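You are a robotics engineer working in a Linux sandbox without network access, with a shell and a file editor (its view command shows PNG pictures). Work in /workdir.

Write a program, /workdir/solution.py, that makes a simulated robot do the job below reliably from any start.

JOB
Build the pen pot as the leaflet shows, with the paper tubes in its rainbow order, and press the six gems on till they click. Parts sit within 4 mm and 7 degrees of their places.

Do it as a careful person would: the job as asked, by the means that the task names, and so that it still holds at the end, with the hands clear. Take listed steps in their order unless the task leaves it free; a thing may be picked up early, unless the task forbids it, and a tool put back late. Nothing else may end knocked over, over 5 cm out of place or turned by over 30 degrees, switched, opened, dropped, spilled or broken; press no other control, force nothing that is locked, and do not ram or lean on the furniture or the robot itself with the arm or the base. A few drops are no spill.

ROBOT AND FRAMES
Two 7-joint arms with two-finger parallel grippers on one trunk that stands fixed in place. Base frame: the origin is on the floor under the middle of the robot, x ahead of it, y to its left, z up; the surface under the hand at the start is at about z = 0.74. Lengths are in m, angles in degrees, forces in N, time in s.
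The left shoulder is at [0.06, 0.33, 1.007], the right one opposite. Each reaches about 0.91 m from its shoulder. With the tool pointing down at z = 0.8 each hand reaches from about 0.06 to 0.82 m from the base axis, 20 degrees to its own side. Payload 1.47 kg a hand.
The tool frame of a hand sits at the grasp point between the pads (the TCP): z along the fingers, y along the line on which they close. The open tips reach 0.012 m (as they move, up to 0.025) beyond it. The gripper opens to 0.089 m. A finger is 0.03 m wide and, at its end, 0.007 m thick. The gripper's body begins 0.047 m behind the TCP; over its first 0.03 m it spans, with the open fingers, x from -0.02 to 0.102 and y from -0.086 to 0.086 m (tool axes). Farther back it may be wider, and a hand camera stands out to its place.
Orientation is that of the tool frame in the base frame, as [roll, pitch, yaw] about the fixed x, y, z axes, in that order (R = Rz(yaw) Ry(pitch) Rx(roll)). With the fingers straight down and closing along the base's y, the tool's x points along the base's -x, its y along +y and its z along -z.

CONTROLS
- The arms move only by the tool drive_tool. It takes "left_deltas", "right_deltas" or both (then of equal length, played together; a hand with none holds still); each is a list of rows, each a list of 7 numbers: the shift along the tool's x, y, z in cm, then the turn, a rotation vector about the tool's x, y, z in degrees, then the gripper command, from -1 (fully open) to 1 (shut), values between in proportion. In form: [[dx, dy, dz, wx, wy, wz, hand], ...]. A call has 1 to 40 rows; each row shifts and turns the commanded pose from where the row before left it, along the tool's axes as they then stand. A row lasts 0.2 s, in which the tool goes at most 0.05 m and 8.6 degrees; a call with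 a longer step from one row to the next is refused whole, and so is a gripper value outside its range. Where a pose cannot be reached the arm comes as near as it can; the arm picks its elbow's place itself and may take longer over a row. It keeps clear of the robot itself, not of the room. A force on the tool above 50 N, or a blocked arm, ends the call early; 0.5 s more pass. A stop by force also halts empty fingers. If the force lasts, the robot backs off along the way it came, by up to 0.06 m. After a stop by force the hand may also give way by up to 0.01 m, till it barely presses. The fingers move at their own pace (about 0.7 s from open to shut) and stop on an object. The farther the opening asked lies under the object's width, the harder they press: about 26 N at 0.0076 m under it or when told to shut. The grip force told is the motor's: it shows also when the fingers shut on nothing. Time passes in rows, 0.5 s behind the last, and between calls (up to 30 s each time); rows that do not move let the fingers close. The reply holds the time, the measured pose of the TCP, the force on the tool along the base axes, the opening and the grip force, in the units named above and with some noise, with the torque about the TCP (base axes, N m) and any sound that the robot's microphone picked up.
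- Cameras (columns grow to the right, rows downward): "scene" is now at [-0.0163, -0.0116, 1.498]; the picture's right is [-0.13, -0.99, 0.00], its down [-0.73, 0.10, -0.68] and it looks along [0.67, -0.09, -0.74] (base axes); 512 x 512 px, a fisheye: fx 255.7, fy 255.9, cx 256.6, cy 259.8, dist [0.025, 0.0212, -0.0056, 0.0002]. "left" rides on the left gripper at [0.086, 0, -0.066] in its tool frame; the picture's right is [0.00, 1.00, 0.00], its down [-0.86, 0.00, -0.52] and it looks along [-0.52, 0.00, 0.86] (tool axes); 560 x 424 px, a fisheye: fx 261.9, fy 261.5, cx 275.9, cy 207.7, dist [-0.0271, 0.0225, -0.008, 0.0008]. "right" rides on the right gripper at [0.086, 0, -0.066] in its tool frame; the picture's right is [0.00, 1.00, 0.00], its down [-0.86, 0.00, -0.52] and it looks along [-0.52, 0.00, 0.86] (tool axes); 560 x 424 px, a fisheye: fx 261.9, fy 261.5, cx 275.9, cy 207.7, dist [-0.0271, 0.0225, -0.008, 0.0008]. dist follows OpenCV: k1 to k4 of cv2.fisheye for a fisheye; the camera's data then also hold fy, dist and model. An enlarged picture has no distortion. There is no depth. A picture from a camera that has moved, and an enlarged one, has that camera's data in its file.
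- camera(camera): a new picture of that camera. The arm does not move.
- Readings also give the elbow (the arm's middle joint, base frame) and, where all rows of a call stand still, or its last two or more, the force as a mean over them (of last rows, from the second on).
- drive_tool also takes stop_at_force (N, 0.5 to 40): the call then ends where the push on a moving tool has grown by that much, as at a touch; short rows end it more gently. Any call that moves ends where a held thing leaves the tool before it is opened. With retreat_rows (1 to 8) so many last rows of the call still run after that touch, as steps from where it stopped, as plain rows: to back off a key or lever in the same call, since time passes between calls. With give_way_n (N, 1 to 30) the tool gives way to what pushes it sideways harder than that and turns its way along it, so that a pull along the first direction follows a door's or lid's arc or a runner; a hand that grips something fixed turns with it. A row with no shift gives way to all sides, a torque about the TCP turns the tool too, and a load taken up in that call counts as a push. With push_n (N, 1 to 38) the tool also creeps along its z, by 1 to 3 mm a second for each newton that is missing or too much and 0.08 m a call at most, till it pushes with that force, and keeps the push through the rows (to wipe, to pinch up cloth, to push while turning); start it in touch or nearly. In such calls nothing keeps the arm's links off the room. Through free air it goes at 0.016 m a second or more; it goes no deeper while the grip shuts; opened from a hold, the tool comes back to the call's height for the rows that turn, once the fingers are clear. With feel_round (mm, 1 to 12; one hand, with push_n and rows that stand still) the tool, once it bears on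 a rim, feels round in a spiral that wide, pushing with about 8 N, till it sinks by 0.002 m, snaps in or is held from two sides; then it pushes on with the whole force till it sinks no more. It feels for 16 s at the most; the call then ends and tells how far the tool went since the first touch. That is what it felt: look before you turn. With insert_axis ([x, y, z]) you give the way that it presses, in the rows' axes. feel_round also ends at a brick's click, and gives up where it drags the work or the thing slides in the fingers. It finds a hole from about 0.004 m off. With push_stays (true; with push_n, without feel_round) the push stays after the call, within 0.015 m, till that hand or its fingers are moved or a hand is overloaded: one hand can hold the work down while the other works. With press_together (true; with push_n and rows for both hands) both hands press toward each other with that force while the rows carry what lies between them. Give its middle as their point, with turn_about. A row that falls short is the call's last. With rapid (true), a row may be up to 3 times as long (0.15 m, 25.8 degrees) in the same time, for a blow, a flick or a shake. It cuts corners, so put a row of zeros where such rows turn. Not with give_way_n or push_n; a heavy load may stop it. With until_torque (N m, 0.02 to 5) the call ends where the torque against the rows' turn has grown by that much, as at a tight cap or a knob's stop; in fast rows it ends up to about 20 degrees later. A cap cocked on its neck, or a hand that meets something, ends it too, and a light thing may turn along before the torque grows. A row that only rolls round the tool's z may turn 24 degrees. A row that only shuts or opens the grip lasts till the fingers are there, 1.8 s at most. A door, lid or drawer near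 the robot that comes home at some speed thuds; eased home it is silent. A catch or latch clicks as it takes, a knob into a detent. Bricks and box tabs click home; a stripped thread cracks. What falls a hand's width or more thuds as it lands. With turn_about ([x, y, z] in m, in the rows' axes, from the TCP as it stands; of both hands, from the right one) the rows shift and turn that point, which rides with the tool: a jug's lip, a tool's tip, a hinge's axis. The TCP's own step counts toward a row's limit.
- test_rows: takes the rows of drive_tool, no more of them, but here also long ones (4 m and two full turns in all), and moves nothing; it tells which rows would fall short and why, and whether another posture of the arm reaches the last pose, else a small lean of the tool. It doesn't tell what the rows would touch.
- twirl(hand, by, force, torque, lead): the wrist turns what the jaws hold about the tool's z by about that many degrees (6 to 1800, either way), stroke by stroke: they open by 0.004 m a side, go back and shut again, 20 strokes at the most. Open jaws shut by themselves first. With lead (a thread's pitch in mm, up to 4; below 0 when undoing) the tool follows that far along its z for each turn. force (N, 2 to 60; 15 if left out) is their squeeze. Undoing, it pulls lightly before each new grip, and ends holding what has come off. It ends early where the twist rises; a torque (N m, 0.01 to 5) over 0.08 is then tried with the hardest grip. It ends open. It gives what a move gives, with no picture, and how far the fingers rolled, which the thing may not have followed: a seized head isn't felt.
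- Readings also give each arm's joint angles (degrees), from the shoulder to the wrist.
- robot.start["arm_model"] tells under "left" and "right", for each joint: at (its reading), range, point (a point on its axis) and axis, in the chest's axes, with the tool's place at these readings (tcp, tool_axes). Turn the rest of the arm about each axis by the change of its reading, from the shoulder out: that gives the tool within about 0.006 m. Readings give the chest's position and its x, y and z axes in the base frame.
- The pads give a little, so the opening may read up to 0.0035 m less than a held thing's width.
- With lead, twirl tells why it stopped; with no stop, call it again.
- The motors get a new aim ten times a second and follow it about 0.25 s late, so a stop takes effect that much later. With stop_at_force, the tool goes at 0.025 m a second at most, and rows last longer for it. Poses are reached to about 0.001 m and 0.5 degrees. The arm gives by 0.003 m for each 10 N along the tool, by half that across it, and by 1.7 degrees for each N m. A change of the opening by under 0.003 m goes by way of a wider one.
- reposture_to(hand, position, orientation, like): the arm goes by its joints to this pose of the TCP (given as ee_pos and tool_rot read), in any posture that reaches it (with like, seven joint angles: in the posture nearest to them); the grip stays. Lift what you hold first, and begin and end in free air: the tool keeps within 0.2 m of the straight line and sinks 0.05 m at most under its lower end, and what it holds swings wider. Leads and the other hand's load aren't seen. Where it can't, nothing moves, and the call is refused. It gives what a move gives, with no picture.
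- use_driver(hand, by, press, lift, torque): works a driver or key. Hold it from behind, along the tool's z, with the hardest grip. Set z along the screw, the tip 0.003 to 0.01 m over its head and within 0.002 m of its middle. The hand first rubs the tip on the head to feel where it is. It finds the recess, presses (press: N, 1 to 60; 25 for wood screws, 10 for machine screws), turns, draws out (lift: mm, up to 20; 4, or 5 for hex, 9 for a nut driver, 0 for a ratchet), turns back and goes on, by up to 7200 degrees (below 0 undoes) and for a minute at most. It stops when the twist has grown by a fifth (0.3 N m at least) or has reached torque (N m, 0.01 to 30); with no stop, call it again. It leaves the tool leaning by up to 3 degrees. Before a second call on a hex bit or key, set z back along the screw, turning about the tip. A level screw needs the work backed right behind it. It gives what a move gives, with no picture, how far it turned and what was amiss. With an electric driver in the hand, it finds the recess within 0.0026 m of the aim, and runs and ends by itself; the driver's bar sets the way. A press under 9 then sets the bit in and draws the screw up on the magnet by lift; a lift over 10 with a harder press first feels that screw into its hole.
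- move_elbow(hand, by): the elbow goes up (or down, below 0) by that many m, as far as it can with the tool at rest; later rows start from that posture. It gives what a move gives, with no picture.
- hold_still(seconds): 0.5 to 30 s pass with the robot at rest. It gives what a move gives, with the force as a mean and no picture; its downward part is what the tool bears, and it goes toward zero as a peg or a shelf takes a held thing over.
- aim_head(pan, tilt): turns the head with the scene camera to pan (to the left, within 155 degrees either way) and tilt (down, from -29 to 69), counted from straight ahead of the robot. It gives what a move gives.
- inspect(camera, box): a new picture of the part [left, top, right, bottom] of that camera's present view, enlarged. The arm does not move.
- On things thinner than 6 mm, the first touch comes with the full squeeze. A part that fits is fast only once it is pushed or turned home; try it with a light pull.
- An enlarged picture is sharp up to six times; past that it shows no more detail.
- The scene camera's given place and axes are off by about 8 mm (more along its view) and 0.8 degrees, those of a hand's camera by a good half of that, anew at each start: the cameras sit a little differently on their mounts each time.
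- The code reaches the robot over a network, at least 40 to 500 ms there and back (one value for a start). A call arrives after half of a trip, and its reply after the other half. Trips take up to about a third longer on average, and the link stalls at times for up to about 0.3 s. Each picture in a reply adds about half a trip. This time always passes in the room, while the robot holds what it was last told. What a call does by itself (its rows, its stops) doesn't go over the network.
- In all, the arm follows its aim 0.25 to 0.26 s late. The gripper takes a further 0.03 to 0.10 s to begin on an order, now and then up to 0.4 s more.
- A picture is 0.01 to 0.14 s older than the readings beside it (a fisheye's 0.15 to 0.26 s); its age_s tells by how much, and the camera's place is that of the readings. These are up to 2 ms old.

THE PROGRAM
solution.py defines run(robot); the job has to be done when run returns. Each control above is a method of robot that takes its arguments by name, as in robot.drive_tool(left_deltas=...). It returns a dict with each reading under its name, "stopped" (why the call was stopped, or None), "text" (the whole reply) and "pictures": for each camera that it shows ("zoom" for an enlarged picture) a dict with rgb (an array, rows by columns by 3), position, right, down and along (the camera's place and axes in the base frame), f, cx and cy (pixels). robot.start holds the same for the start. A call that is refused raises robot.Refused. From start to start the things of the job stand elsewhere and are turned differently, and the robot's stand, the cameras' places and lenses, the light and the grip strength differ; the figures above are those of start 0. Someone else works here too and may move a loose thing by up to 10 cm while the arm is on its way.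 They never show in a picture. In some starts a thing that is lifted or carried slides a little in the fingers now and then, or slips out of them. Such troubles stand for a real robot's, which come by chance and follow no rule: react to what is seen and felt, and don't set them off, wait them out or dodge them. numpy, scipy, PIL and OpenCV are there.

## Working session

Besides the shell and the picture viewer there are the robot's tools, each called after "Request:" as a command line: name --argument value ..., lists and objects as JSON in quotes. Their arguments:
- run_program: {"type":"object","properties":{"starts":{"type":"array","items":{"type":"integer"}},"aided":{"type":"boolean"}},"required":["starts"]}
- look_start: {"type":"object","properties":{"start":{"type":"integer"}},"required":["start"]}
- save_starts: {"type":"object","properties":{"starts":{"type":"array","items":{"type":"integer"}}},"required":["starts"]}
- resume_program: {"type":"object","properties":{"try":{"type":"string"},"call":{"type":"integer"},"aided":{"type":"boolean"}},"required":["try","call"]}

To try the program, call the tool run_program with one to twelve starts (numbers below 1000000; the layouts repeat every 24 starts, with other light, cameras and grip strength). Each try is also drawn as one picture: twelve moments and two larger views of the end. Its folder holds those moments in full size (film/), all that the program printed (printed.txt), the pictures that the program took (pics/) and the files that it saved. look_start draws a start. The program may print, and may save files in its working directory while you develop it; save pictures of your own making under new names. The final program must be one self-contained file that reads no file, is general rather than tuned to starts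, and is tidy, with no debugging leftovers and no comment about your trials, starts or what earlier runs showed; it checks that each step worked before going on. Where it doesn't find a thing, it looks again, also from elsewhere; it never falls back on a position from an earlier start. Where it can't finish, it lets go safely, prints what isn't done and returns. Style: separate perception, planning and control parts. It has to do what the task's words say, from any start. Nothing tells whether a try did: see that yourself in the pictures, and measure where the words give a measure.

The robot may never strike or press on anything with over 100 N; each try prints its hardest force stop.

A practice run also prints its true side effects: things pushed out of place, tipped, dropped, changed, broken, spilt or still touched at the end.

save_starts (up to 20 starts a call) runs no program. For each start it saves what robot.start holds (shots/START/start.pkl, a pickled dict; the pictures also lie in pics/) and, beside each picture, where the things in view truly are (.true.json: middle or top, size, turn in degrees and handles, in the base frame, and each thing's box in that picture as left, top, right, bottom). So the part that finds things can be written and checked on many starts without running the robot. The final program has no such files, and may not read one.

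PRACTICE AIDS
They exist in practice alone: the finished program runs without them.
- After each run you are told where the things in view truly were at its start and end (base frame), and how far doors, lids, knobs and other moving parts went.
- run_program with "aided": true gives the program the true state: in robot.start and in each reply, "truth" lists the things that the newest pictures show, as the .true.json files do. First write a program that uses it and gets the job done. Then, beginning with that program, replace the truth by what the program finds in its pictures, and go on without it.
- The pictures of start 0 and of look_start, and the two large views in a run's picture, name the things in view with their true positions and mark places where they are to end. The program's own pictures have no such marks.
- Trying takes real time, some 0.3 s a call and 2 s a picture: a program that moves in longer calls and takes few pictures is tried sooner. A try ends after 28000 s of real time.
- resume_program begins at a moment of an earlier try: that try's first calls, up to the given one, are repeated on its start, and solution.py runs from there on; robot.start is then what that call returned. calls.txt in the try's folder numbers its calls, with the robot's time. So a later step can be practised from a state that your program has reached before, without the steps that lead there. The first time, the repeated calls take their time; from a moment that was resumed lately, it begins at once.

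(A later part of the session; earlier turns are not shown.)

Request:
run_program --starts '[9,31,32,10]'

```text
start 9: the program ran to its end; ended at 1160 s after 721 calls; force stops 0; side effects: none; picture: runs/025_start9/film.png
truly, at the start (base frame, m): paper tube middle [0.69, 0.25, 0.795], turned -90.0 degrees; paper tube middle [0.69, -0.095, 0.795], turned -90.0 degrees; paper tube middle [0.76, 0.185, 0.795], turned -90.0 degrees; paper tube middle [0.76, -0.16, 0.795], turned -90.0 degrees; paper tube middle [0.76, 0.315, 0.795], turned -90.0 degrees; paper tube middle [0.69, -0.225, 0.795], turned -90.0 degrees; paper tube middle [0.76, -0.095, 0.795], turned -90.0 degrees; paper tube middle [0.76, 0.25, 0.795], turned -90.0 degrees; paper tube middle [0.69, -0.16, 0.795], turned -90.0 degrees; paper tube middle [0.69, 0.185, 0.795], turned -90.0 degrees; paper tube middle [0.76, -0.225, 0.795], turned -90.0 degrees; paper tube middle [0.69, 0.315, 0.795], turned -90.0 degrees; card liner middle [0.542, 0.171, 0.795], turned -99.0 degrees; stud collar middle [0.713, 0.4, 0.76], turned 89.0 degrees; press-on gem middle [0.548, -0.029, 0.754], turned 103.0 degrees; press-on gem middle [0.602, -0.206, 0.754], turned -158.0 degrees
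truly, at the end (base frame, m): paper tube middle [0.695, 0.015, 0.807], turned -104.0 degrees; paper tube middle [0.68, 0.071, 0.807], turned -76.0 degrees; paper tube middle [0.721, 0.03, 0.807], turned -86.0 degrees; paper tube middle [0.725, 0.045, 0.807], turned -78.0 degrees; paper tube middle [0.721, 0.06, 0.807], turned -82.0 degrees; paper tube middle [0.68, 0.019, 0.807], turned -72.0 degrees; paper tube middle [0.695, 0.075, 0.807], turned -79.0 degrees; paper tube middle [0.71, 0.019, 0.807], turned -104.0 degrees; paper tube middle [0.669, 0.06, 0.807], turned -84.0 degrees; paper tube middle [0.803, 0.029, 0.755], turned 104.0 degrees; paper tube middle [0.669, 0.03, 0.807], turned -86.0 degrees; paper tube middle [0.71, 0.071, 0.807], turned -152.0 degrees; card liner middle [0.542, 0.171, 0.795], turned -99.0 degrees; stud collar middle [0.713, 0.4, 0.76], turned 89.0 degrees; press-on gem middle [0.548, -0.029, 0.754], turned 103.0 degrees; press-on gem middle [0.602, -0.206, 0.754], turned -158.0 degrees
204s step 3 the green tube slipped out of the fingers
310s step 5 the purple tube slipped out of the fingers
349s step 5 the purple tube slipped out of the fingers
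414s step 6 the green tube is not where it was seen
545s step 9 there is no room to take the green tube
646s step 11 the green tube is not where it was seen
685s step 11 the green tube is not where it was seen
750s step 11 there is no room to take the green tube
792s step 11 the green tube is not where it was seen
830s step 11 the green tube is not where it was seen
896s step 11 the green tube is not where it was seen
936s step 11 there is no room to take the green tube
976s step 11 the green tube is not where it was seen
1017s step 11 there is no room to take the green tube
1056s step 11 the green tube is not where it was seen
1095s step 11 the green tube is not where it was seen
1138s step 11 there is no room to take the green tube
1159s step 11 Not done: green tube, liner, collar, gem, gem, gem, gem, gem, gem

start 31: the program ran to its end; ended at 2100 s after 1383 calls; force stops 0; side effects: pot gem3 on the floor; picture: runs/025_start31/film.png
truly, at the start (base frame, m): paper tube middle [0.54, 0.15, 0.795], turned -90.0 degrees; paper tube middle [0.54, -0.195, 0.795], turned -90.0 degrees; paper tube middle [0.61, 0.085, 0.795], turned -90.0 degrees; paper tube middle [0.61, -0.26, 0.795], turned -90.0 degrees; paper tube middle [0.61, 0.215, 0.795], turned -90.0 degrees; paper tube middle [0.54, -0.325, 0.795], turned -90.0 degrees; paper tube middle [0.61, -0.195, 0.795], turned -90.0 degrees; paper tube middle [0.61, 0.15, 0.795], turned -90.0 degrees; paper tube middle [0.54, -0.26, 0.795], turned -90.0 degrees; paper tube middle [0.54, 0.085, 0.795], turned -90.0 degrees; paper tube middle [0.61, -0.325, 0.795], turned -90.0 degrees; paper tube middle [0.54, 0.215, 0.795], turned -90.0 degrees; card liner middle [0.444, 0.142, 0.795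], turned 66.0 degrees; stud collar middle [0.456, 0.271, 0.76], turned -18.0 degrees; press-on gem middle [0.328, -0.124, 0.746], turned 115.0 degrees; press-on gem middle [0.527, -0.144, 0.754], turned -84.0 degrees
truly, at the end (base frame, m): paper tube middle [0.544, -0.085, 0.807], turned -77.0 degrees; paper tube middle [0.559, -0.081, 0.807], turned -94.0 degrees; paper tube middle [0.57, -0.07, 0.807], turned -106.0 degrees; paper tube middle [0.514, -0.055, 0.808], turned -105.0 degrees; paper tube middle [0.57, -0.04, 0.807], turned -101.0 degrees; paper tube middle [0.529, -0.081, 0.807], turned -87.0 degrees; paper tube middle [0.544, -0.025, 0.807], turned -82.0 degrees; paper tube middle [0.529, -0.029, 0.807], turned -94.0 degrees; paper tube middle [0.518, -0.04, 0.807], turned 152.0 degrees; paper tube middle [0.574, -0.055, 0.807], turned -101.0 degrees; paper tube middle [0.518, -0.07, 0.808], turned -75.0 degrees; paper tube middle [0.559, -0.029, 0.808], turned -98.0 degrees; card liner middle [0.545, -0.055, 0.807], turned 48.0 degrees; stud collar middle [0.546, -0.055, 0.856], turned -28.0 degrees; press-on gem middle [0.573, -0.038, 0.869], turned -155.0 degrees; press-on gem middle [0.545, -0.023, 0.869], turned -65.0 degrees
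159s step 2 the yellow tube slipped out of the fingers
628s step 13 the collar slipped out of the fingers
739s step 15 the gem is not where it was seen
810s step 16 the gem slipped out of the fingers
959s step 18 the gem slipped out of the fingers
988s step 18 the gem slipped out of the fingers
1021s step 18 the gem slipped out of the fingers
1244s step 19 no gem is to be found
1318s step 19 no gem is to be found
1394s step 19 no gem is to be found
1468s step 19 no gem is to be found
1545s step 19 no gem is to be found
1621s step 19 no gem is to be found
1695s step 19 no gem is to be found
1773s step 19 no gem is to be found
1851s step 19 no gem is to be found
1928s step 19 no gem is to be found
2006s step 19 no gem is to be found
2083s step 19 no gem is to be found
2099s step 19 Not done: gem

start 32: the program ran to its end; ended at 1814 s after 870 calls; force stops 0; side effects: none; picture: runs/025_start32/film.png
truly, at the start (base frame, m): paper tube middle [0.54, 0.25, 0.795], turned -90.0 degrees; paper tube middle [0.54, -0.095, 0.795], turned -90.0 degrees; paper tube middle [0.61, 0.185, 0.795], turned -90.0 degrees; paper tube middle [0.61, -0.16, 0.795], turned -90.0 degrees; paper tube middle [0.61, 0.315, 0.795], turned -90.0 degrees; paper tube middle [0.54, -0.225, 0.795], turned -90.0 degrees; paper tube middle [0.61, -0.095, 0.795], turned -90.0 degrees; paper tube middle [0.61, 0.25, 0.795], turned -90.0 degrees; paper tube middle [0.54, -0.16, 0.795], turned -90.0 degrees; paper tube middle [0.54, 0.185, 0.795], turned -90.0 degrees; paper tube middle [0.61, -0.225, 0.795], turned -90.0 degrees; paper tube middle [0.54, 0.315, 0.795], turned -90.0 degrees; card liner middle [0.439, 0.292, 0.795], turned 124.0 degrees; stud collar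 middle [0.395, -0.011, 0.76], turned 38.0 degrees; press-on gem middle [0.644, -0.026, 0.754], turned 20.0 degrees; press-on gem middle [0.459, -0.277, 0.754], turned -21.0 degrees
truly, at the end (base frame, m): paper tube middle [0.545, 0.076, 0.807], turned -91.0 degrees; paper tube middle [0.56, 0.019, 0.807], turned -72.0 degrees; paper tube middle [0.519, 0.06, 0.808], turned -89.0 degrees; paper tube middle [0.575, 0.045, 0.807], turned -72.0 degrees; paper tube middle [0.519, 0.031, 0.808], turned -107.0 degrees; paper tube middle [0.53, 0.02, 0.807], turned 142.0 degrees; paper tube middle [0.545, 0.016, 0.807], turned -73.0 degrees; paper tube middle [0.53, 0.071, 0.808], turned -92.0 degrees; paper tube middle [0.571, 0.031, 0.807], turned -76.0 degrees; paper tube middle [0.515, 0.046, 0.808], turned -105.0 degrees; paper tube middle [0.571, 0.061, 0.808], turned -72.0 degrees; paper tube middle [0.56, 0.072, 0.807], turned -113.0 degrees; card liner middle [0.545, 0.046, 0.807], turned 107.0 degrees; stud collar middle [0.548, 0.045, 0.856], turned 30.0 degrees; press-on gem middle [0.575, 0.029, 0.869], turned -133.0 degrees; press-on gem middle [0.686, -0.042, 0.746], turned 140.0 degrees
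264s step 5 the purple tube slipped out of the fingers
306s step 5 the purple tube slipped out of the fingers
538s step 7 the orange tube slipped out of the fingers
892s step 14 the gem slipped out of the fingers
938s step 14 the gem slipped out of the fingers
984s step 14 the gem slipped out of the fingers
1188s step 18 there is no room to take the gem
1233s step 18 the gem is not where it was seen
1302s step 18 the gem is not where it was seen
1348s step 18 there is no room to take the gem
1394s step 18 there is no room to take the gem
1440s step 18 there is no room to take the gem
1487s step 18 there is no room to take the gem
1532s step 18 there is no room to take the gem
1579s step 18 the gem is not where it was seen
1695s step 18 the gem is not where it was seen
1740s step 18 there is no room to take the gem
1787s step 18 there is no room to take the gem
1811s step 18 Not done: gem, gem

start 10: the program ran to its end; ended at 878 s after 478 calls; force stops 0; side effects: none; picture: runs/025_start10/film.png
truly, at the start (base frame, m): paper tube middle [0.54, 0.1, 0.795], turned -90.0 degrees; paper tube middle [0.54, -0.245, 0.795], turned -90.0 degrees; paper tube middle [0.61, 0.035, 0.795], turned -90.0 degrees; paper tube middle [0.61, -0.31, 0.795], turned -90.0 degrees; paper tube middle [0.61, 0.165, 0.795], turned -90.0 degrees; paper tube middle [0.54, -0.375, 0.795], turned -90.0 degrees; paper tube middle [0.61, -0.245, 0.795], turned -90.0 degrees; paper tube middle [0.61, 0.1, 0.795], turned -90.0 degrees; paper tube middle [0.54, -0.31, 0.795], turned -90.0 degrees; paper tube middle [0.54, 0.035, 0.795], turned -90.0 degrees; paper tube middle [0.61, -0.375, 0.795], turned -90.0 degrees; paper tube middle [0.54, 0.165, 0.795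], turned -90.0 degrees; card liner middle [0.42, -0.025, 0.795], turned -40.0 degrees; stud collar middle [0.474, 0.103, 0.76], turned -94.0 degrees; press-on gem middle [0.702, -0.395, 0.746], turned -86.0 degrees; press-on gem middle [0.437, -0.278, 0.754], turned 71.0 degrees
truly, at the end (base frame, m): paper tube middle [0.545, -0.075, 0.807], turned -108.0 degrees; paper tube middle [0.56, -0.131, 0.807], turned -109.0 degrees; paper tube middle [0.519, -0.09, 0.807], turned -106.0 degrees; paper tube middle [0.515, -0.105, 0.807], turned -110.0 degrees; paper tube middle [0.519, -0.12, 0.808], turned -87.0 degrees; paper tube middle [0.56, -0.079, 0.808], turned -110.0 degrees; paper tube middle [0.545, -0.135, 0.807], turned -72.0 degrees; paper tube middle [0.53, -0.079, 0.807], turned -121.0 degrees; paper tube middle [0.571, -0.12, 0.807], turned -111.0 degrees; paper tube middle [0.575, -0.105, 0.807], turned -110.0 degrees; paper tube middle [0.571, -0.09, 0.807], turned -107.0 degrees; paper tube middle [0.53, -0.131, 0.808], turned -122.0 degrees; card liner middle [0.545, -0.105, 0.807], turned -31.0 degrees; stud collar middle [0.546, -0.104, 0.856], turned -90.0 degrees; press-on gem middle [0.546, -0.072, 0.869], turned -87.0 degrees; press-on gem middle [0.574, -0.088, 0.869], turned 130.0 degrees
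301s step 8 the yellow tube slipped out of the fingers
584s step 16 the gem slipped out of the fingers
618s step 16 the gem slipped out of the fingers
712s step 16 the gem slipped out of the fingers
878s step 20 The pen pot is built.
```

```bash
cd /workdir; ls runs | tail -20; cat fl.sh; wc -l src/*
```

```text
020_start11
020_start2
020_start4
020_start6
020_start8
020_start9
021_start9
022_start0
022_start11
022_start2
022_start4
023_start1
023_start3
023_start7
023_start8
024_start7
025_start10
025_start31
025_start32
025_start9
#!/bin/bash
# fl.sh run t0 t1 [pattern] : condensed log between two times
awk -v a=$2 -v b=$3 '/^\[/{t=substr($0,2,6)+0} t>=a&&t<=b' runs/$1/log.txt | grep -E "${4:-.}" | sed 's/\([0-9]\)\. /\1 /g; s/\([0-9]\)\.\]/\1]/g; s/  */ /g; s/ yaw [-0-9.]*//; s/d_foot.*//; s/\[ /[/g; s/ \]/]/g; s/; trying again//; s/\([0-9]\{3\}\)\.[0-9]/\1/g; s/measure_//; s/stopped in row//; s/the force on the tool changed.*/touch/' | cut -c1-170
   235 src/a_kit.py
   693 src/b_perception.py
   568 src/c_planning.py
   208 src/d_control.py
   395 src/e_job.py
  2099 total
```

```bash
cd /workdir; cat src/a_kit.py src/b_perception.py | head -420
```

```text
"""Build the pen pot: twelve paper tubes in rainbow order, the liner, the collar and six gems.

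The head camera finds the parts, the hand cameras measure them. Every part is looked at before it is
gripped, again in the hand, and once more in its place. Lengths are in m and angles in degrees.

Sections: geometry, the kit, perception, planning, control, the job.
"""
import math
from collections import Counter
from contextlib import suppress
from copy import copy
from dataclasses import dataclass, replace
from functools import cached_property, lru_cache
from itertools import combinations, product

import cv2
import numpy as np
from scipy.spatial.transform import Rotation

# ======================================================================================================
# Geometry
# ======================================================================================================

AHEAD, LEFT, UP = np.eye(3)


def unit(v):
    return v / (np.linalg.norm(v, axis=-1, keepdims=True) + 1e-12)


def dot(a, b):
    return np.sum(a * b, axis=-1, keepdims=True)


def wrap(angle, period=360):
    return (angle + period / 2) % period - period / 2


def turn(axis, angle):
    return cv2.Rodrigues(np.radians(angle) * np.asarray(axis, float))[0]


def turn_between(R, S):
    """The rotation vector that takes orientation R to S, in R's own axes."""
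    return Rotation.from_matrix(R.T @ S).as_rotvec(degrees=True)


def heading(v):
    return np.degrees(np.arctan2(v[..., 1], v[..., 0]))


def toward(angle):
    a = np.radians(angle)
    return np.stack([np.cos(a), np.sin(a), np.zeros_like(a)], -1)


def apart(a, b):
    """Distance as seen from above."""
    return np.linalg.norm((a - b)[..., :2], axis=-1)


def ring(radius, height=0.0, count=48):
    return radius * toward(np.arange(count) * 360 / count) + height * UP


def angle_between(a, b):
    return math.degrees(math.acos(np.clip(unit(a) @ unit(b), -1, 1)))


def tipped_to(axis):
    """The least rotation that takes the vertical to this axis."""
    return turn(toward(heading(axis) + 90), angle_between(axis, UP))


class Pose:
    """A place and an orientation; called with points, it maps them out of its own frame."""

    def __init__(self, p=(0, 0, 0), R=np.eye(3)):
        self.p, self.R = np.array(p, float), np.array(R, float)

    def __call__(self, points):
        return np.asarray(points, float) @ self.R.T + self.p

    def __matmul__(self, other):
        return Pose(self(other.p), self.R @ other.R)

    def inverse(self):
        return Pose(-self.p @ self.R, self.R.T)

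    def shifted(self, by):
        return Pose(self.p + by, self.R)

    def nudged(self, step, axes=np.eye(3), pivot=None):
        """Shifted by step[:3] along the axes and turned by step[3:] about them."""
        pivot = self.p if pivot is None else pivot
        spin = turn(axes @ step[3:], 1)
        return Pose(pivot + spin @ (self.p - pivot) + axes @ step[:3], spin @ self.R)

    @property
    def axis(self):
        return self.R[:, 2]

    @property
    def tilt(self):
        return angle_between(self.axis, UP)


# ======================================================================================================
# The kit
# ======================================================================================================

@dataclass(frozen=True)
class Kind:
    """A round part. Its frame has the origin in the middle of its foot and z along its axis."""
    name: str
    radius: float
    height: float
    bore: float
    profile: tuple  # (radius, height) of the circles that bound its outside, from the foot up

    @cached_property
    def hull(self):
        return np.vstack([ring(r, h, 24) for r, h in self.profile])

    @cached_property
    def shell(self):
        """Points all over its wall and top."""
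        wall = [(self.radius, h) for h in np.linspace(0, self.height, 2 + int(self.height / 0.012))]
        top = [(r, self.height) for r in np.arange(self.bore, self.radius - 0.004, 0.008)]
        return np.vstack([ring(r, h, 6 + int(r / 0.0015)) for r, h in wall + top])


TUBE = Kind("tube", 0.007, 0.095, 0.00415, ((0.007, 0), (0.007, 0.095)))
LINER = Kind("liner", 0.0215, 0.094, 0.018, ((0.0175, 0), (0.0215, 0.006), (0.0215, 0.094)))
COLLAR = Kind("collar", 0.04375, 0.019, 0.0184, ((0.04375, 0), (0.04375, 0.019)))
GEM = Kind("gem", 0.007, 0.0125, 0.0, ((0.007, 0), (0.007, 0.0056), (0.007, 0.0089), (0.004, 0.0125)))
STORE_PEG = Kind("peg", 0.0035, 0.020, 0.0, ((0.0035, 0), (0.0035, 0.020)))
GEM_CUP, GEM_STONE = (np.vstack([ring(*circle, 24) for circle in GEM.profile[part]]) for part in np.s_[:2, 1:])

RAINBOW = ("red", "orange", "yellow", "green", "blue", "purple")
FIRST_PEG = -90  # the leaflet starts with red on the right and goes anticlockwise; a stud lines up with it
STEPS = [(TUBE, colour) for colour in RAINBOW * 2] + [(LINER, "brown"), (COLLAR, "black")] + [(GEM, "pink")] * 6
COLLAR_STEP = STEPS.index((COLLAR, "black"))

# Heights are above the mat; dowels hold the base in its place on it.
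MAT_THICKNESS, MAT_BOUNDS = 0.008, np.array([(-0.19, -0.40), (0.13, 0.40)])
WALL = -0.62  # the table stands against a wall, this far to the side of the base
BASE_RADIUS, BASE_HEIGHT = 0.050, 0.012
BEAD_CIRCLE, BEAD_HEIGHT, BEAD_COUNT = 0.046, 0.0134, 72
PEG_CIRCLE, PEG_HEIGHT = 0.0296, 0.036
RING_HEIGHT = BASE_HEIGHT + TUBE.height
COLLAR_SEAT = RING_HEIGHT - 0.011
STUD_CIRCLE, STUD_HEIGHT = 0.0315, 0.0045
STUDS = ring(STUD_CIRCLE, COLLAR.height, 6)
STUD_GLINTS = STUDS + 0.003 * UP
COLLAR_TRIM = np.vstack([STUDS + STUD_HEIGHT * UP, *(ring(0.0447, z, 70) for z in np.linspace(0, COLLAR.height, 5))])
BASE_DISC = np.vstack([ring(BASE_RADIUS + 0.003, z) for z in (0, BASE_HEIGHT)])
UNDER_COLLAR = np.vstack([ring(0.0447, z) for z in np.linspace(0, COLLAR_SEAT + COLLAR.height, 12)])
BASE_SHELL = np.vstack([ring(BASE_RADIUS, BASE_HEIGHT),
                        *(peg + ring(0.0035, PEG_HEIGHT, 6) for peg in ring(PEG_CIRCLE, 0, 12)),
                        *(dowel + ring(0.005, 0.009, 8) for dowel in ring(0.056, 0, 8)[1::2])])
MAT_RIM = np.vstack([np.linspace((x, y, 0), (u, v, 0), 150)
                     for (x, y), (u, v) in combinations(product(*MAT_BOUNDS.T), 2) if x == u or y == v])


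@dataclass(eq=False)
class Part:
    kind: Kind
    colour: str
    pose: Pose
    score: float = 0.0  # how well the picture bears it out, 0 to 1

    @property
    def middle(self):
        return self.pose((0, 0, self.kind.height / 2))

    @property
    def top(self):
        return self.pose((0, 0, self.kind.height))

    @property
    def hull(self):
        return self.pose(self.kind.hull)

    @property
    def lowest(self):
        return self.hull[:, 2].min()

    @property
    def stands(self):
        return self.pose.tilt < 20

    def surroundings(self, margin):
        hull = self.kind.hull
        return self.pose(hull + margin * (unit(hull * (1, 1, 0)) + UP * (2 * hull[:, 2:] / self.kind.height - 1)))

    def at(self, pose):
        return replace(self, pose=pose)

    def end_for_end(self):
        return self.at(self.pose @ Pose(self.kind.height * UP, turn(LEFT, 180)))

    def __str__(self):
        return f"{self.colour} tube" if self.kind is TUBE else self.kind.name


def part_about(kind, colour, middle, axis, score=0.0):
    return Part(kind, colour, Pose(middle - axis * kind.height / 2, tipped_to(axis)), score)


def rest_height(kind, axis):
    """How high the middle of such a part lies over a flat floor, with its axis pointing this way."""
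    return -part_about(kind, "", np.zeros(3), axis).lowest


@dataclass
class Leaflet:
    """The leaning board behind the work. Its frame lies at its foot, with x into it and y along it."""
    foot: Pose
    half_width: float
    SLOPE, HEIGHT = math.tan(math.radians(26)), 0.28

    def clearance(self, points):
        x, y, z = np.moveaxis(self.foot.inverse()(points), -1, 0)
        before = (z * self.SLOPE - x) / math.hypot(1, self.SLOPE)
        return np.maximum(np.maximum(before, np.abs(y) - self.half_width), z - self.HEIGHT)

    @property
    def corners(self):
        return self.foot([(z * self.SLOPE, y * self.half_width, z) for y in (-1, 1) for z in (0.01, self.HEIGHT)])


class Trouble(Exception):
    """A step did not work."""


# ======================================================================================================
# Perception
# ======================================================================================================

MAT_RGB = np.array([178.0, 150.0, 108.0])  # pictures are balanced so that the mat has this colour
HUES = {  # hue, its half range, least and most saturation
    "red": (0, 14, 0.50, 2), "orange": (22, 7, 0.58, 2), "yellow": (49, 9, 0.55, 2),
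    "green": (120, 50, 0.30, 2), "blue": (218, 25, 0.22, 2), "purple": (278, 28, 0.25, 2),
    "pink": (328, 18, 0.40, 2), "brown": (30, 8, 0.51, 2), "cream": (42, 25, 0.09, 0.28),
}
LYING = toward(np.arange(0, 180, 5.0))
ALL_WAYS = np.vstack([ring(math.sin(a), math.cos(a), 1 + round(28 * math.sin(a))) for a in np.linspace(0, math.pi, 15)])


def ramp(x, middle, width):
    return np.clip((x - middle) / width + 0.5, 0, 1)


def blurred(image, sigma):
    return cv2.GaussianBlur(image, (0, 0), sigma)


def sample(image, pixels, outside=0.0):
    """The image's values at an array of sub-pixel places."""
    flat = pixels.reshape(-1, 2).astype(np.float32)
    block = np.vstack([flat, np.zeros((-len(flat) % 1024, 2), np.float32)]).reshape(-1, 1024, 2)
    values = cv2.remap(image, block, None, cv2.INTER_LINEAR, borderValue=(outside,) * 4)
    return values.reshape(-1, *image.shape[2:])[:len(flat)].reshape(pixels.shape[:-1] + image.shape[2:])


def covers(polygon, pixel):
    return cv2.pointPolygonTest(polygon, tuple(pixel), False) >= 0


class View:
    """An undistorted picture and the pose of the camera that took it."""

    def __init__(self, rgb, camera, focal, centre, tool=None):
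        self.rgb, self.camera, self.focal, self.centre = rgb, camera, focal, np.array(centre, float)
        self.tool, self._shares = tool, {}

    def project(self, points):
        local = (np.asarray(points) - self.camera.p) @ self.camera.R
        return self.centre + self.focal * local[..., :2] / np.maximum(local[..., 2:], 1e-3)

    def on_level(self, pixels, z):
        flat = (np.asarray(pixels) - self.centre) / self.focal
        rays = np.concatenate([flat, np.ones_like(flat[..., :1])], -1) @ self.camera.R.T
        return self.camera.p + rays * (z - self.camera.p[2]) / np.minimum(rays[..., 2:], -1e-3)

    def scale(self, point):
        """Pixels a metre at this point."""
        return self.focal / max((point - self.camera.p) @ self.camera.axis, 1e-3)

    def shows(self, pixels):
        return np.all((pixels >= 0) & (pixels <= np.array(self.rgb.shape[1::-1]) - 1), axis=-1)

    def tinted(self, gains):
        return View(self.rgb * np.float32(gains), self.camera, self.focal, self.centre, self.tool)

    def silhouette(self, points):
        return cv2.convexHull(np.round(self.project(points)).clip(-30000, 30000).astype(np.int32))

    @cached_property
    def bare(self):
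        """1 where the picture counts, 0 where it is screened off."""
        return np.ones(self.rgb.shape[:2], np.uint8)

    def mask(self, points):
        return cv2.fillConvexPoly(np.zeros_like(self.bare), self.silhouette(points), 1) & self.bare

    def without(self, screens=(), parts=()):
        """The view without what lies behind the screens (sets of points), and without the pixels of the parts."""
        view = copy(self)
        for patch in (*map(self.mask, screens), *(patch_seen(self, part, 0.0015) for part in parts)):
            view.bare = view.bare & (1 - patch)
        return view

    def hides(self, part, share):
        """Whether more than this share of the part is screened off."""
        return sample(self.bare, self.project(part.hull)).mean() < 1 - share

    def has_in_sight(self, part, others):
        """Whether the part lies in the picture, with neither a screen nor one of the others before it."""
        distance = np.linalg.norm(part.top - self.camera.p)
        nearer = [other.hull for other in others
                  if other is not part and np.linalg.norm(other.top - self.camera.p) < distance]
        return self.shows(self.project(part.surroundings(0.006))).all() and not self.without(nearer).hides(part, 0.2)

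    @cached_property
    def hsv(self):
        return cv2.split(cv2.cvtColor(blurred(self.rgb, 0.8), cv2.COLOR_RGB2HSV))

    @cached_property
    def redness(self):
        return np.log((self.rgb[..., 0] + 12) / (self.rgb[..., 1] + 12))

    @cached_property
    def tones(self):
        """The picture scaled so that a clear edge is a step of 1, and a fourth layer that sets off pink."""
        return blurred(np.dstack([np.sqrt(self.rgb) / 1.5, 5 * self.redness.clip(0.05, 0.6)]), 1.0)

    def share(self, colour):
        """How far each pixel has this colour, 0 to 1."""
        if colour not in self._shares:
            hue, saturation, value = self.hsv
            if colour == "black":
                share = ramp(-value, -85, 30) * ramp(-saturation * value, -22, 10)
            else:
                middle, spread, least, most = HUES[colour]
                if colour in ("red", "orange"):  # shade makes orange deeper and redder, the mat's sheen makes red paler
                    hue = hue + 25 * (saturation - 0.75)
                share = (ramp(-np.abs(wrap(hue - middle)), -spread, spread / 2) * ramp(saturation, least, 0.08)
                         * ramp(-saturation, -most, 0.08) * ramp(saturation * value, 12, 8))
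            self._shares[colour] = share.astype(np.float32)
        return self._shares[colour] * self.bare

    def spots(self, colour, spacing):
        """Pixels of this colour, on a grid."""
        step = max(1, int(spacing))
        return np.argwhere(self.share(colour)[::step, ::step] > 0.4)[:, ::-1] * float(step)


def fisheye_pixels(lens, camera, points):
    """Where the points lie in the plain picture of a camera with this lens."""
    local = camera.inverse()(points)
    off_axis = np.hypot(local[:, 0], local[:, 1]) + 1e-9
    angle = np.arctan2(off_axis, local[:, 2])
    radius = angle * np.polyval([*lens["dist"][::-1], 1], angle ** 2)
    return local[:, :2] * (radius / off_axis)[:, None] * (lens["f"], lens["fy"]) + (lens["cx"], lens["cy"])


def stitch(views, corners, focal):
    """One picture from several enlargements of the same camera, just wide enough for the corners."""
    pixels = View(None, views[0].camera, focal, (0, 0)).project(corners)
    centre, size = -pixels.min(0), np.ptp(pixels, axis=0).astype(int)
    whole = np.zeros((size[1], size[0], 3), np.float32)
    for view in sorted(views, key=lambda v: v.focal):
        k = focal / view.focal
        warp = np.column_stack([k * np.eye(2), centre - k * view.centre])
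        cv2.warpAffine(view.rgb, warp, tuple(map(int, size)), whole, borderMode=cv2.BORDER_TRANSPARENT)
    return View(whole, views[0].camera, focal, centre)


def white_balance(view, base):
    """Gains that give the mat round the base its standard colour."""
    pixels = view.project(base + np.vstack([ring(r, 0, 90) for r in (0.065, 0.075, 0.085)]))
    colours = sample(view.rgb, pixels[view.shows(pixels)])
    brightness = colours.sum(axis=1)
    return (MAT_RGB / np.median(colours[brightness >= np.median(brightness)], axis=0)).astype(np.float32)


# ---------------------------------------------- Finding -----------------------------------------------

def best_of(scores, places, least, spacing, count=8):
    """Indices of the highest scores that keep their distance from each other."""
    chosen, scores = [], scores.copy()
    while len(chosen) < count and len(scores) and scores.max() > least:
        chosen.append(int(scores.argmax()))
        scores[apart(places, places[chosen[-1]]) < spacing] = -1
    return chosen


def find_discs(view, level, inside, outside):
    """Places on a level where the picture is black at the offsets inside and not at those outside.

    Returns (score, place), the best first.
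    """
    black = view.share("black")
    scale = view.scale(view.on_level(np.array(black.shape[::-1]) / 2, level))
    spots = view.spots("black", 0.008 * scale)
    cells = np.round(view.on_level(spots, level)[:, None, :2] / 0.008 + ring(4, 0, 8)[:, :2]).reshape(-1, 2)
    cells = np.unique(cells[np.abs(cells).max(axis=1) < 150], axis=0)
    if not len(cells):
        return []

    def contrast(places):
        return (sample(black, view.project(places[:, None] + inside)).mean(axis=1)
                - sample(black, view.project(places[:, None] + outside), 0.5).mean(axis=1))

    places = np.column_stack([cells * 0.008, np.full(len(cells), level)])
    fine = np.mgrid[-6:7, -6:7, :1].reshape(3, -1).T * 0.001
    found = []
    for i in best_of(contrast(places), places, 0.1, 0.04):
```

```bash
cd /workdir; cat src/b_perception.py | sed -n 186,460p
```

```text
        scores = contrast(places[i] + fine)
        found.append((float(scores.max()), places[i] + fine[scores >= scores.max() - 0.02].mean(axis=0)))
    return sorted(found, key=lambda f: -f[0])


def find_base(view, mat):
    """The middle of the base at mat level: a black disc with a ring of pale pegs; None if not seen."""
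    inside = np.vstack([ring(0.041, 0, 24), ring(0.006, 0, 6), ring(0.0485, 0, 24)])
    pegs = ring(PEG_CIRCLE, PEG_HEIGHT - BASE_HEIGHT - 0.006, 60)
    rated = []
    for score, place in find_discs(view, mat + BASE_HEIGHT, inside, ring(0.059, -0.004, 32)):
        middle = sample(view.share("black"), view.project(place + ring(0.004, 0, 8))).mean()
        pale = 1 - sample(view.share("black"), view.project(place + pegs), 1.0).mean()
        if score > 0.35 and middle > 0.3 and pale > 0.25:
            rated.append((score, place - BASE_HEIGHT * UP))
    return rated[0][1] if rated else None


def find_collars(view, mat):
    inside = np.vstack([ring(0.023, 0, 16), ring(0.031, 0, 20), ring(0.040, 0, 32)])
    outside = np.vstack([ring(0.054, -0.009, 32), ring(0.008, -0.004, 8), ring(0.003, -0.004, 3)])
    level = [Part(COLLAR, "black", Pose(place - COLLAR.height * UP), score)
             for score, place in find_discs(view, mat + COLLAR.height, inside, outside) if score > 0.4]
    return level + [replace(part, score=0.3 * part.score) for part in find_patches(view, COLLAR, "black", mat, 0.2)]


def rod_contrast(view, kind, colour, middles, axis):
    """How much better the colour fills the outline of each cylinder than the band round it."""
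    sight = unit(middles - view.camera.p)
    side = unit(np.cross(axis, sight))
    along = np.cross(sight, side)
    bulge = np.cross(axis, side)
    bulge *= np.sign(dot(bulge, along))
    half, r, gap = axis * kind.height / 2, kind.radius, 0.003
    inside = [half * s + side * r * t for s in np.linspace(-1, 1, 7) for t in (-0.5, 0, 0.5)]
    inside += [(half + bulge * r * 0.6) * s for s in (-1, -1, 1, 1)]
    flanks = [half * s + side * (r + gap) * t for s in np.linspace(-0.9, 0.9, 5) for t in (-1, 1)]
    ends = [(half + bulge * r + along * gap * t) * s for s in (-1, 1) for t in (0.7, 2)]

    def mean(offsets):
        return sample(view.share(colour), view.project(middles + np.array(offsets))).mean(axis=0)

    return mean(inside) - 0.7 * mean(flanks) - 0.3 * mean(ends)


def top_contrast(view, kind, colour, tops):
    """How much better the colour fills the top of each standing cylinder than the band beyond it."""
    face = ring((kind.radius + kind.bore) / 2, 0, 8)[:, None]
    beyond = (kind.radius + 0.003) * toward(heading(tops - view.camera.p) + np.linspace(-90, 90, 5)[:, None])
    inside, outside = (sample(view.share(colour), view.project(tops + offsets)) for offsets in (face, beyond))
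    return inside.mean(axis=0) - outside.mean(axis=0)


def rod_spots(view, kind, colour, mat):
    scale = view.scale(view.on_level(np.array(view.rgb.shape[1::-1]) / 2, mat + kind.height / 2))
    return view.spots(colour, max(0.002, kind.radius / 6) * scale)


def find_standing(view, kind, colour, mat):
    """Upright tubes or liners. Their sides mirror the mat when seen from above, so the tops count double."""
    tops = view.on_level(rod_spots(view, kind, colour, mat), mat + kind.height)
    if not len(tops):
        return []
    middles = tops - kind.height / 2 * UP
    scores = (top_contrast(view, kind, colour, tops) + rod_contrast(view, kind, colour, middles, UP)) / 2
    return [part_about(kind, colour, middles[i], UP, float(scores[i]))
            for i in best_of(scores, middles, 0.35, 2 * kind.radius)]


def find_lying(view, kind, colour, mat):
    """Tubes or liners that lie on their sides."""
    places = view.on_level(rod_spots(view, kind, colour, mat), mat + kind.radius)
    rods = []
    for axis in LYING if len(places) else ():
        spine = places + np.multiply.outer(np.linspace(-0.45, 0.45, 5), axis * kind.height)[:, None]
        middles = places[sample(view.share(colour), view.project(spine)).mean(axis=0) > 0.5]
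        if len(middles):
            scores = rod_contrast(view, kind, colour, middles, axis)
            rods += [(scores[i], middles[i], axis) for i in best_of(scores, middles, 0.35, 2 * kind.radius, 4)]
    if not rods:
        return []
    scores, middles, axes = map(np.array, zip(*rods))
    return [part_about(kind, colour, middles[i], axes[i], float(scores[i]))
            for i in best_of(scores, middles, 0.35, 2 * kind.radius)]


def find_patches(view, kind, colour, mat, least):
    """Patches of the colour, taken for standing parts and rated by how near their size is to such a part's."""
    _, _, stats, centres = cv2.connectedComponentsWithStats((view.share(colour) > 0.5).astype(np.uint8))
    parts, height = [], 0.64 * kind.height
    for area, centre in zip(stats[1:, cv2.CC_STAT_AREA], centres[1:]):
        place = view.on_level(centre, mat + height)
        size = area / (2.7 * (kind.radius * view.scale(place)) ** 2)
        if least < size < 4:
            parts.append(Part(kind, colour, Pose(place - height * UP), min(size, 1.0)))
    return sorted(parts, key=lambda part: -part.score)


def explained(view, part, others, margin=0.0):
    """Whether the patch of the picture that shows the part may belong to one of the others."""
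    outlines = [view.silhouette(other.surroundings(margin)) for other in others]
    spine = view.project(np.linspace(part.pose.p, part.top, 9))
    return np.mean([any(covers(polygon, pixel) for polygon in outlines) for pixel in spine]) > 0.4


def distinct(view, parts):
    """The parts, best first, without those that only explain the same patch of the picture again."""
    kept = []
    for part in sorted(parts, key=lambda p: -p.score):
        if not explained(view, part, kept):
            kept.append(part)
    return kept


def find_parts(view, kind, colour, mat):
    """Likely places of such parts, the best first; good to a few millimetres."""
    if kind is GEM:
        return find_patches(view, kind, colour, mat, 0.04)
    if kind is COLLAR:
        return find_collars(view, mat)
    lying = [replace(rod, score=rod.score - 0.2) for rod in find_lying(view, kind, colour, mat)]
    return distinct(view, find_standing(view, kind, colour, mat) + lying)


def find_leaflet(view, base):
    """The leaflet, from the lower edge of the cream patch behind the base; None if not seen."""
    cell = 0.002
    grid = np.moveaxis(np.mgrid[0.08:0.45:cell, -0.5:0.5:cell, :1], 0, -1)[:, :, 0] + base - MAT_THICKNESS * UP
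    cream = (blurred(sample(view.share("cream"), view.project(grid)), 1) > 0.5).astype(np.uint8)
    cream = cv2.morphologyEx(cream, cv2.MORPH_OPEN, np.ones((5, 5), np.uint8))
    count, labels, stats, _ = cv2.connectedComponentsWithStats(cream)
    large = [i for i in range(1, count) if stats[i, cv2.CC_STAT_AREA] * cell ** 2 > 0.004]
    if not large:
        return None
    hull = cv2.approxPolyDP(cv2.convexHull(cv2.findNonZero(np.isin(labels, large).astype(np.uint8))), 3, True)
    corners = grid[hull[:, 0, 1], hull[:, 0, 0]]
    edges = [(a, b) for a, b in zip(corners, np.roll(corners, 1, axis=0))
             if 0.3 < abs(a[1] - b[1]) < 0.6 and abs(a[0] - b[0]) < 0.5 * abs(a[1] - b[1])]
    if not edges:
        return None
    a, b = min(edges, key=lambda edge: edge[0][0] + edge[1][0])
    facing = turn(UP, wrap(heading(a - b) - 90, 180))
    return Leaflet(Pose((a + b) / 2 - 0.005 * facing[:, 0], facing), apart(a, b) / 2 + 0.015)


# --------------------------------------------- Measuring ----------------------------------------------

def robust_fit(misfit, x, trust=1.0, rounds=4):
    """Least squares that lets outliers go; misfits and unknowns both come in units of their spread."""
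    for _ in range(rounds):
        errors = misfit(x)
        slopes = np.column_stack([(misfit(x + step) - errors) / 1e-4 for step in 1e-4 * np.eye(len(x))])
        step = np.zeros(len(x))
        for _ in range(5):
            weighted = slopes.T * trust / (1 + (errors + slopes @ step) ** 2)
            step = -np.linalg.solve(weighted @ slopes + np.eye(len(x)), weighted @ errors + x)
        x = x + step
    return x


def glints(view, size, point):
    """Pixels of the pale grey dots, of about this size, that lie on black: beads and studs."""
    sigma = 0.28 * size * view.scale(point)
    grey = np.minimum(view.rgb.min(axis=2), 130)
    peak = blurred(grey, sigma) - blurred(grey, 2.8 * sigma)
    window = np.ones((2 * int(1.5 * sigma) + 1,) * 2, np.uint8)
    _, saturation, _ = view.hsv
    rows, columns = np.nonzero((peak == cv2.dilate(peak, window)) & (peak > 5) & (saturation < 0.3)
                               & (blurred(view.share("black"), 4 * sigma) > 0.3))
    pixels = np.column_stack([columns, rows]).astype(float)
    if len(pixels):
        for step in np.eye(2):
            before, here, after = (sample(peak, pixels + k * step) for k in (-1, 0, 1))
            pixels += np.outer(np.clip(0.5 * (before - after) / (before - 2 * here + after - 1e-9), -1, 1), step)
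    return pixels


def find_beads(view, near):
    """Pixels of the beads round the base's rim, and the middle of their circle."""
    pixels = glints(view, 0.003, near)
    places = view.on_level(pixels, near[2] + BEAD_HEIGHT)
    trials = near + np.mgrid[-20:21, -20:21, :1].reshape(3, -1).T * 0.0015
    distances = apart(trials[:, None], places[None])
    radii = BEAD_CIRCLE * np.linspace(0.94, 1.06, 7)
    hits = np.abs(distances - radii[:, None, None]) < 0.0016
    radius, trial = np.unravel_index(hits.sum(axis=2).argmax(), hits.shape[:2])
    return pixels[hits[radius, trial]], trials[trial]


def peg_phase(view, base):
    """Direction of the pegs, within their spacing, from the pale dots they make on the black base."""
    angles = np.arange(360.0)
    tips = view.project(base + PEG_CIRCLE * toward(angles) + (PEG_HEIGHT - 0.002) * UP)
    return np.sum(sample(view.hsv[2], tips) * np.exp(12j * np.radians(angles)))


def calibrate(shots, mounts, base):
    """Fit the hand cameras' mounts and the base's pose to the beads.

    shots holds (side, view, bead pixels). Returns the mounts, the pose and the typical misfit.
    """
    sides = sorted(mounts)
    spread = np.r_[np.tile([0.006] * 3 + [0.8] * 3, len(sides)), 0.02, 0.02, 0.005, 2.0]
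    phase = np.degrees(np.angle(sum(peg_phase(view, find_beads(view, base)[1]) for _, view, _ in shots))) / 12

    def unpack(x):
        step = x * spread
        fitted = {side: mounts[side].nudged(step[6 * i:6 * i + 6]) for i, side in enumerate(sides)}
        return fitted, base + step[-4:-1], phase + step[-1]

    def misfit(x, by_angle=True):
        fitted, middle, angle = unpack(x)
        errors = []
        for side, view, pixels in shots:
            seen = View(None, view.tool @ fitted[side], view.focal, view.centre)
            places = seen.on_level(pixels, middle[2] + BEAD_HEIGHT) - middle
            errors.append(np.hypot(places[:, 0], places[:, 1]) - BEAD_CIRCLE)
            if by_angle:
                errors.append(BEAD_CIRCLE * np.radians(wrap(heading(places) - angle, 360 / BEAD_COUNT)))
        return np.concatenate(errors)

    x = np.zeros(len(spread))
    for noise in (0.01, 0.002, 0.0005):
        x = robust_fit(lambda x: misfit(x, False) / noise, x, (noise / 0.0005) ** 2 * 0.1)
    x = robust_fit(lambda x: misfit(x) / 0.0005, x, 0.1, 6)
    fitted, middle, angle = unpack(x)
    return fitted, Pose(middle, turn(UP, angle)), np.median(np.abs(misfit(x)))


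def outline(view, part):
    """Points of the part, in its own frame, where the view should show an edge, and the edges' normals."""
    kind, pose = part.kind, part.pose
    eye = pose.inverse()(view.camera.p)
    off_axis = math.hypot(eye[0], eye[1]) + 1e-9
    outward = ring(1.0, 0, 60)
    profile = np.array([(0 if kind is LINER else kind.bore, 0), *kind.profile, (kind.bore, kind.height)])
    faces = unit(np.diff(profile, axis=0)[:, ::-1] * (1, -1))
    facing = [(n[0] * (outward @ eye - r) + n[1] * (eye[2] - h)) / np.linalg.norm(eye - h * UP)
              for n, (r, h) in zip(faces, profile)]
    points, tangents = [], []
    for i, (r, h) in enumerate(profile):
        seen = np.max(facing[max(i - 1, 0):i + 1], axis=0) > (0.3 if r == kind.bore else 0.0)
        if r:
            points.append(r * outward[seen] + h * UP)
            tangents.append(np.cross(UP, outward[seen]))
    for n, (r0, h0), (r1, h1) in zip(faces[1:-1], profile[1:], profile[2:]):
        grazing = (r0 - n[1] / n[0] * (eye[2] - h0)) / off_axis
        for side in (-1, 1) if abs(grazing) < 0.9 else ():
            way = toward(heading(eye) + side * math.degrees(math.acos(grazing)))
            count = min(30, round(6 * (h1 - h0) / kind.radius)) + 2
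            points.append(np.linspace(r0 * way + h0 * UP, r1 * way + h1 * UP, count)[1:-1])
            tangents.append(np.tile(unit((r1 - r0) * way + (h1 - h0) * UP), (count - 2, 1)))
    points, tangents = np.vstack(points), np.vstack(tangents)
    pixels = view.project(pose(points))
    normals = unit(view.project(pose(points + 1e-4 * tangents)) - pixels)[:, ::-1] * (1, -1)
    return points[view.shows(pixels)], normals[view.shows(pixels)]


def edge_strength(view, kind, pixels, normals):
    step = sample(view.tones, pixels + 1.5 * normals, np.nan) - sample(view.tones, pixels - 1.5 * normals, np.nan)
    return np.nan_to_num(np.linalg.norm(step if kind is GEM else step[..., :3], axis=-1))


def nearest_edges(view, kind, pixels, normals, span):
    """For each point, the way along its normal to the clearest edge near it, and that edge's strength."""
    ways = np.arange(-math.ceil(span) - 1, math.ceil(span) + 1.1, 0.5)
    strength = edge_strength(view, kind, pixels[:, None] + ways[:, None] * normals[:, None], normals[:, None])
    crest = (strength[:, 1:-1] >= strength[:, :-2]) & (strength[:, 1:-1] > strength[:, 2:])
    best = (np.sqrt(strength[:, 1:-1]) * crest * np.exp(-0.5 * (ways[1:-1] / span) ** 2)).argmax(axis=1)
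    rows = np.arange(len(best))
    before, here, after = (strength[rows, best + k] for k in range(3))
    fine = np.clip(0.5 * (before - after) / (before - 2 * here + after - 1e-9), -1, 1)
    return ways[best + 1] + 0.5 * fine, here * crest[rows, best]
```

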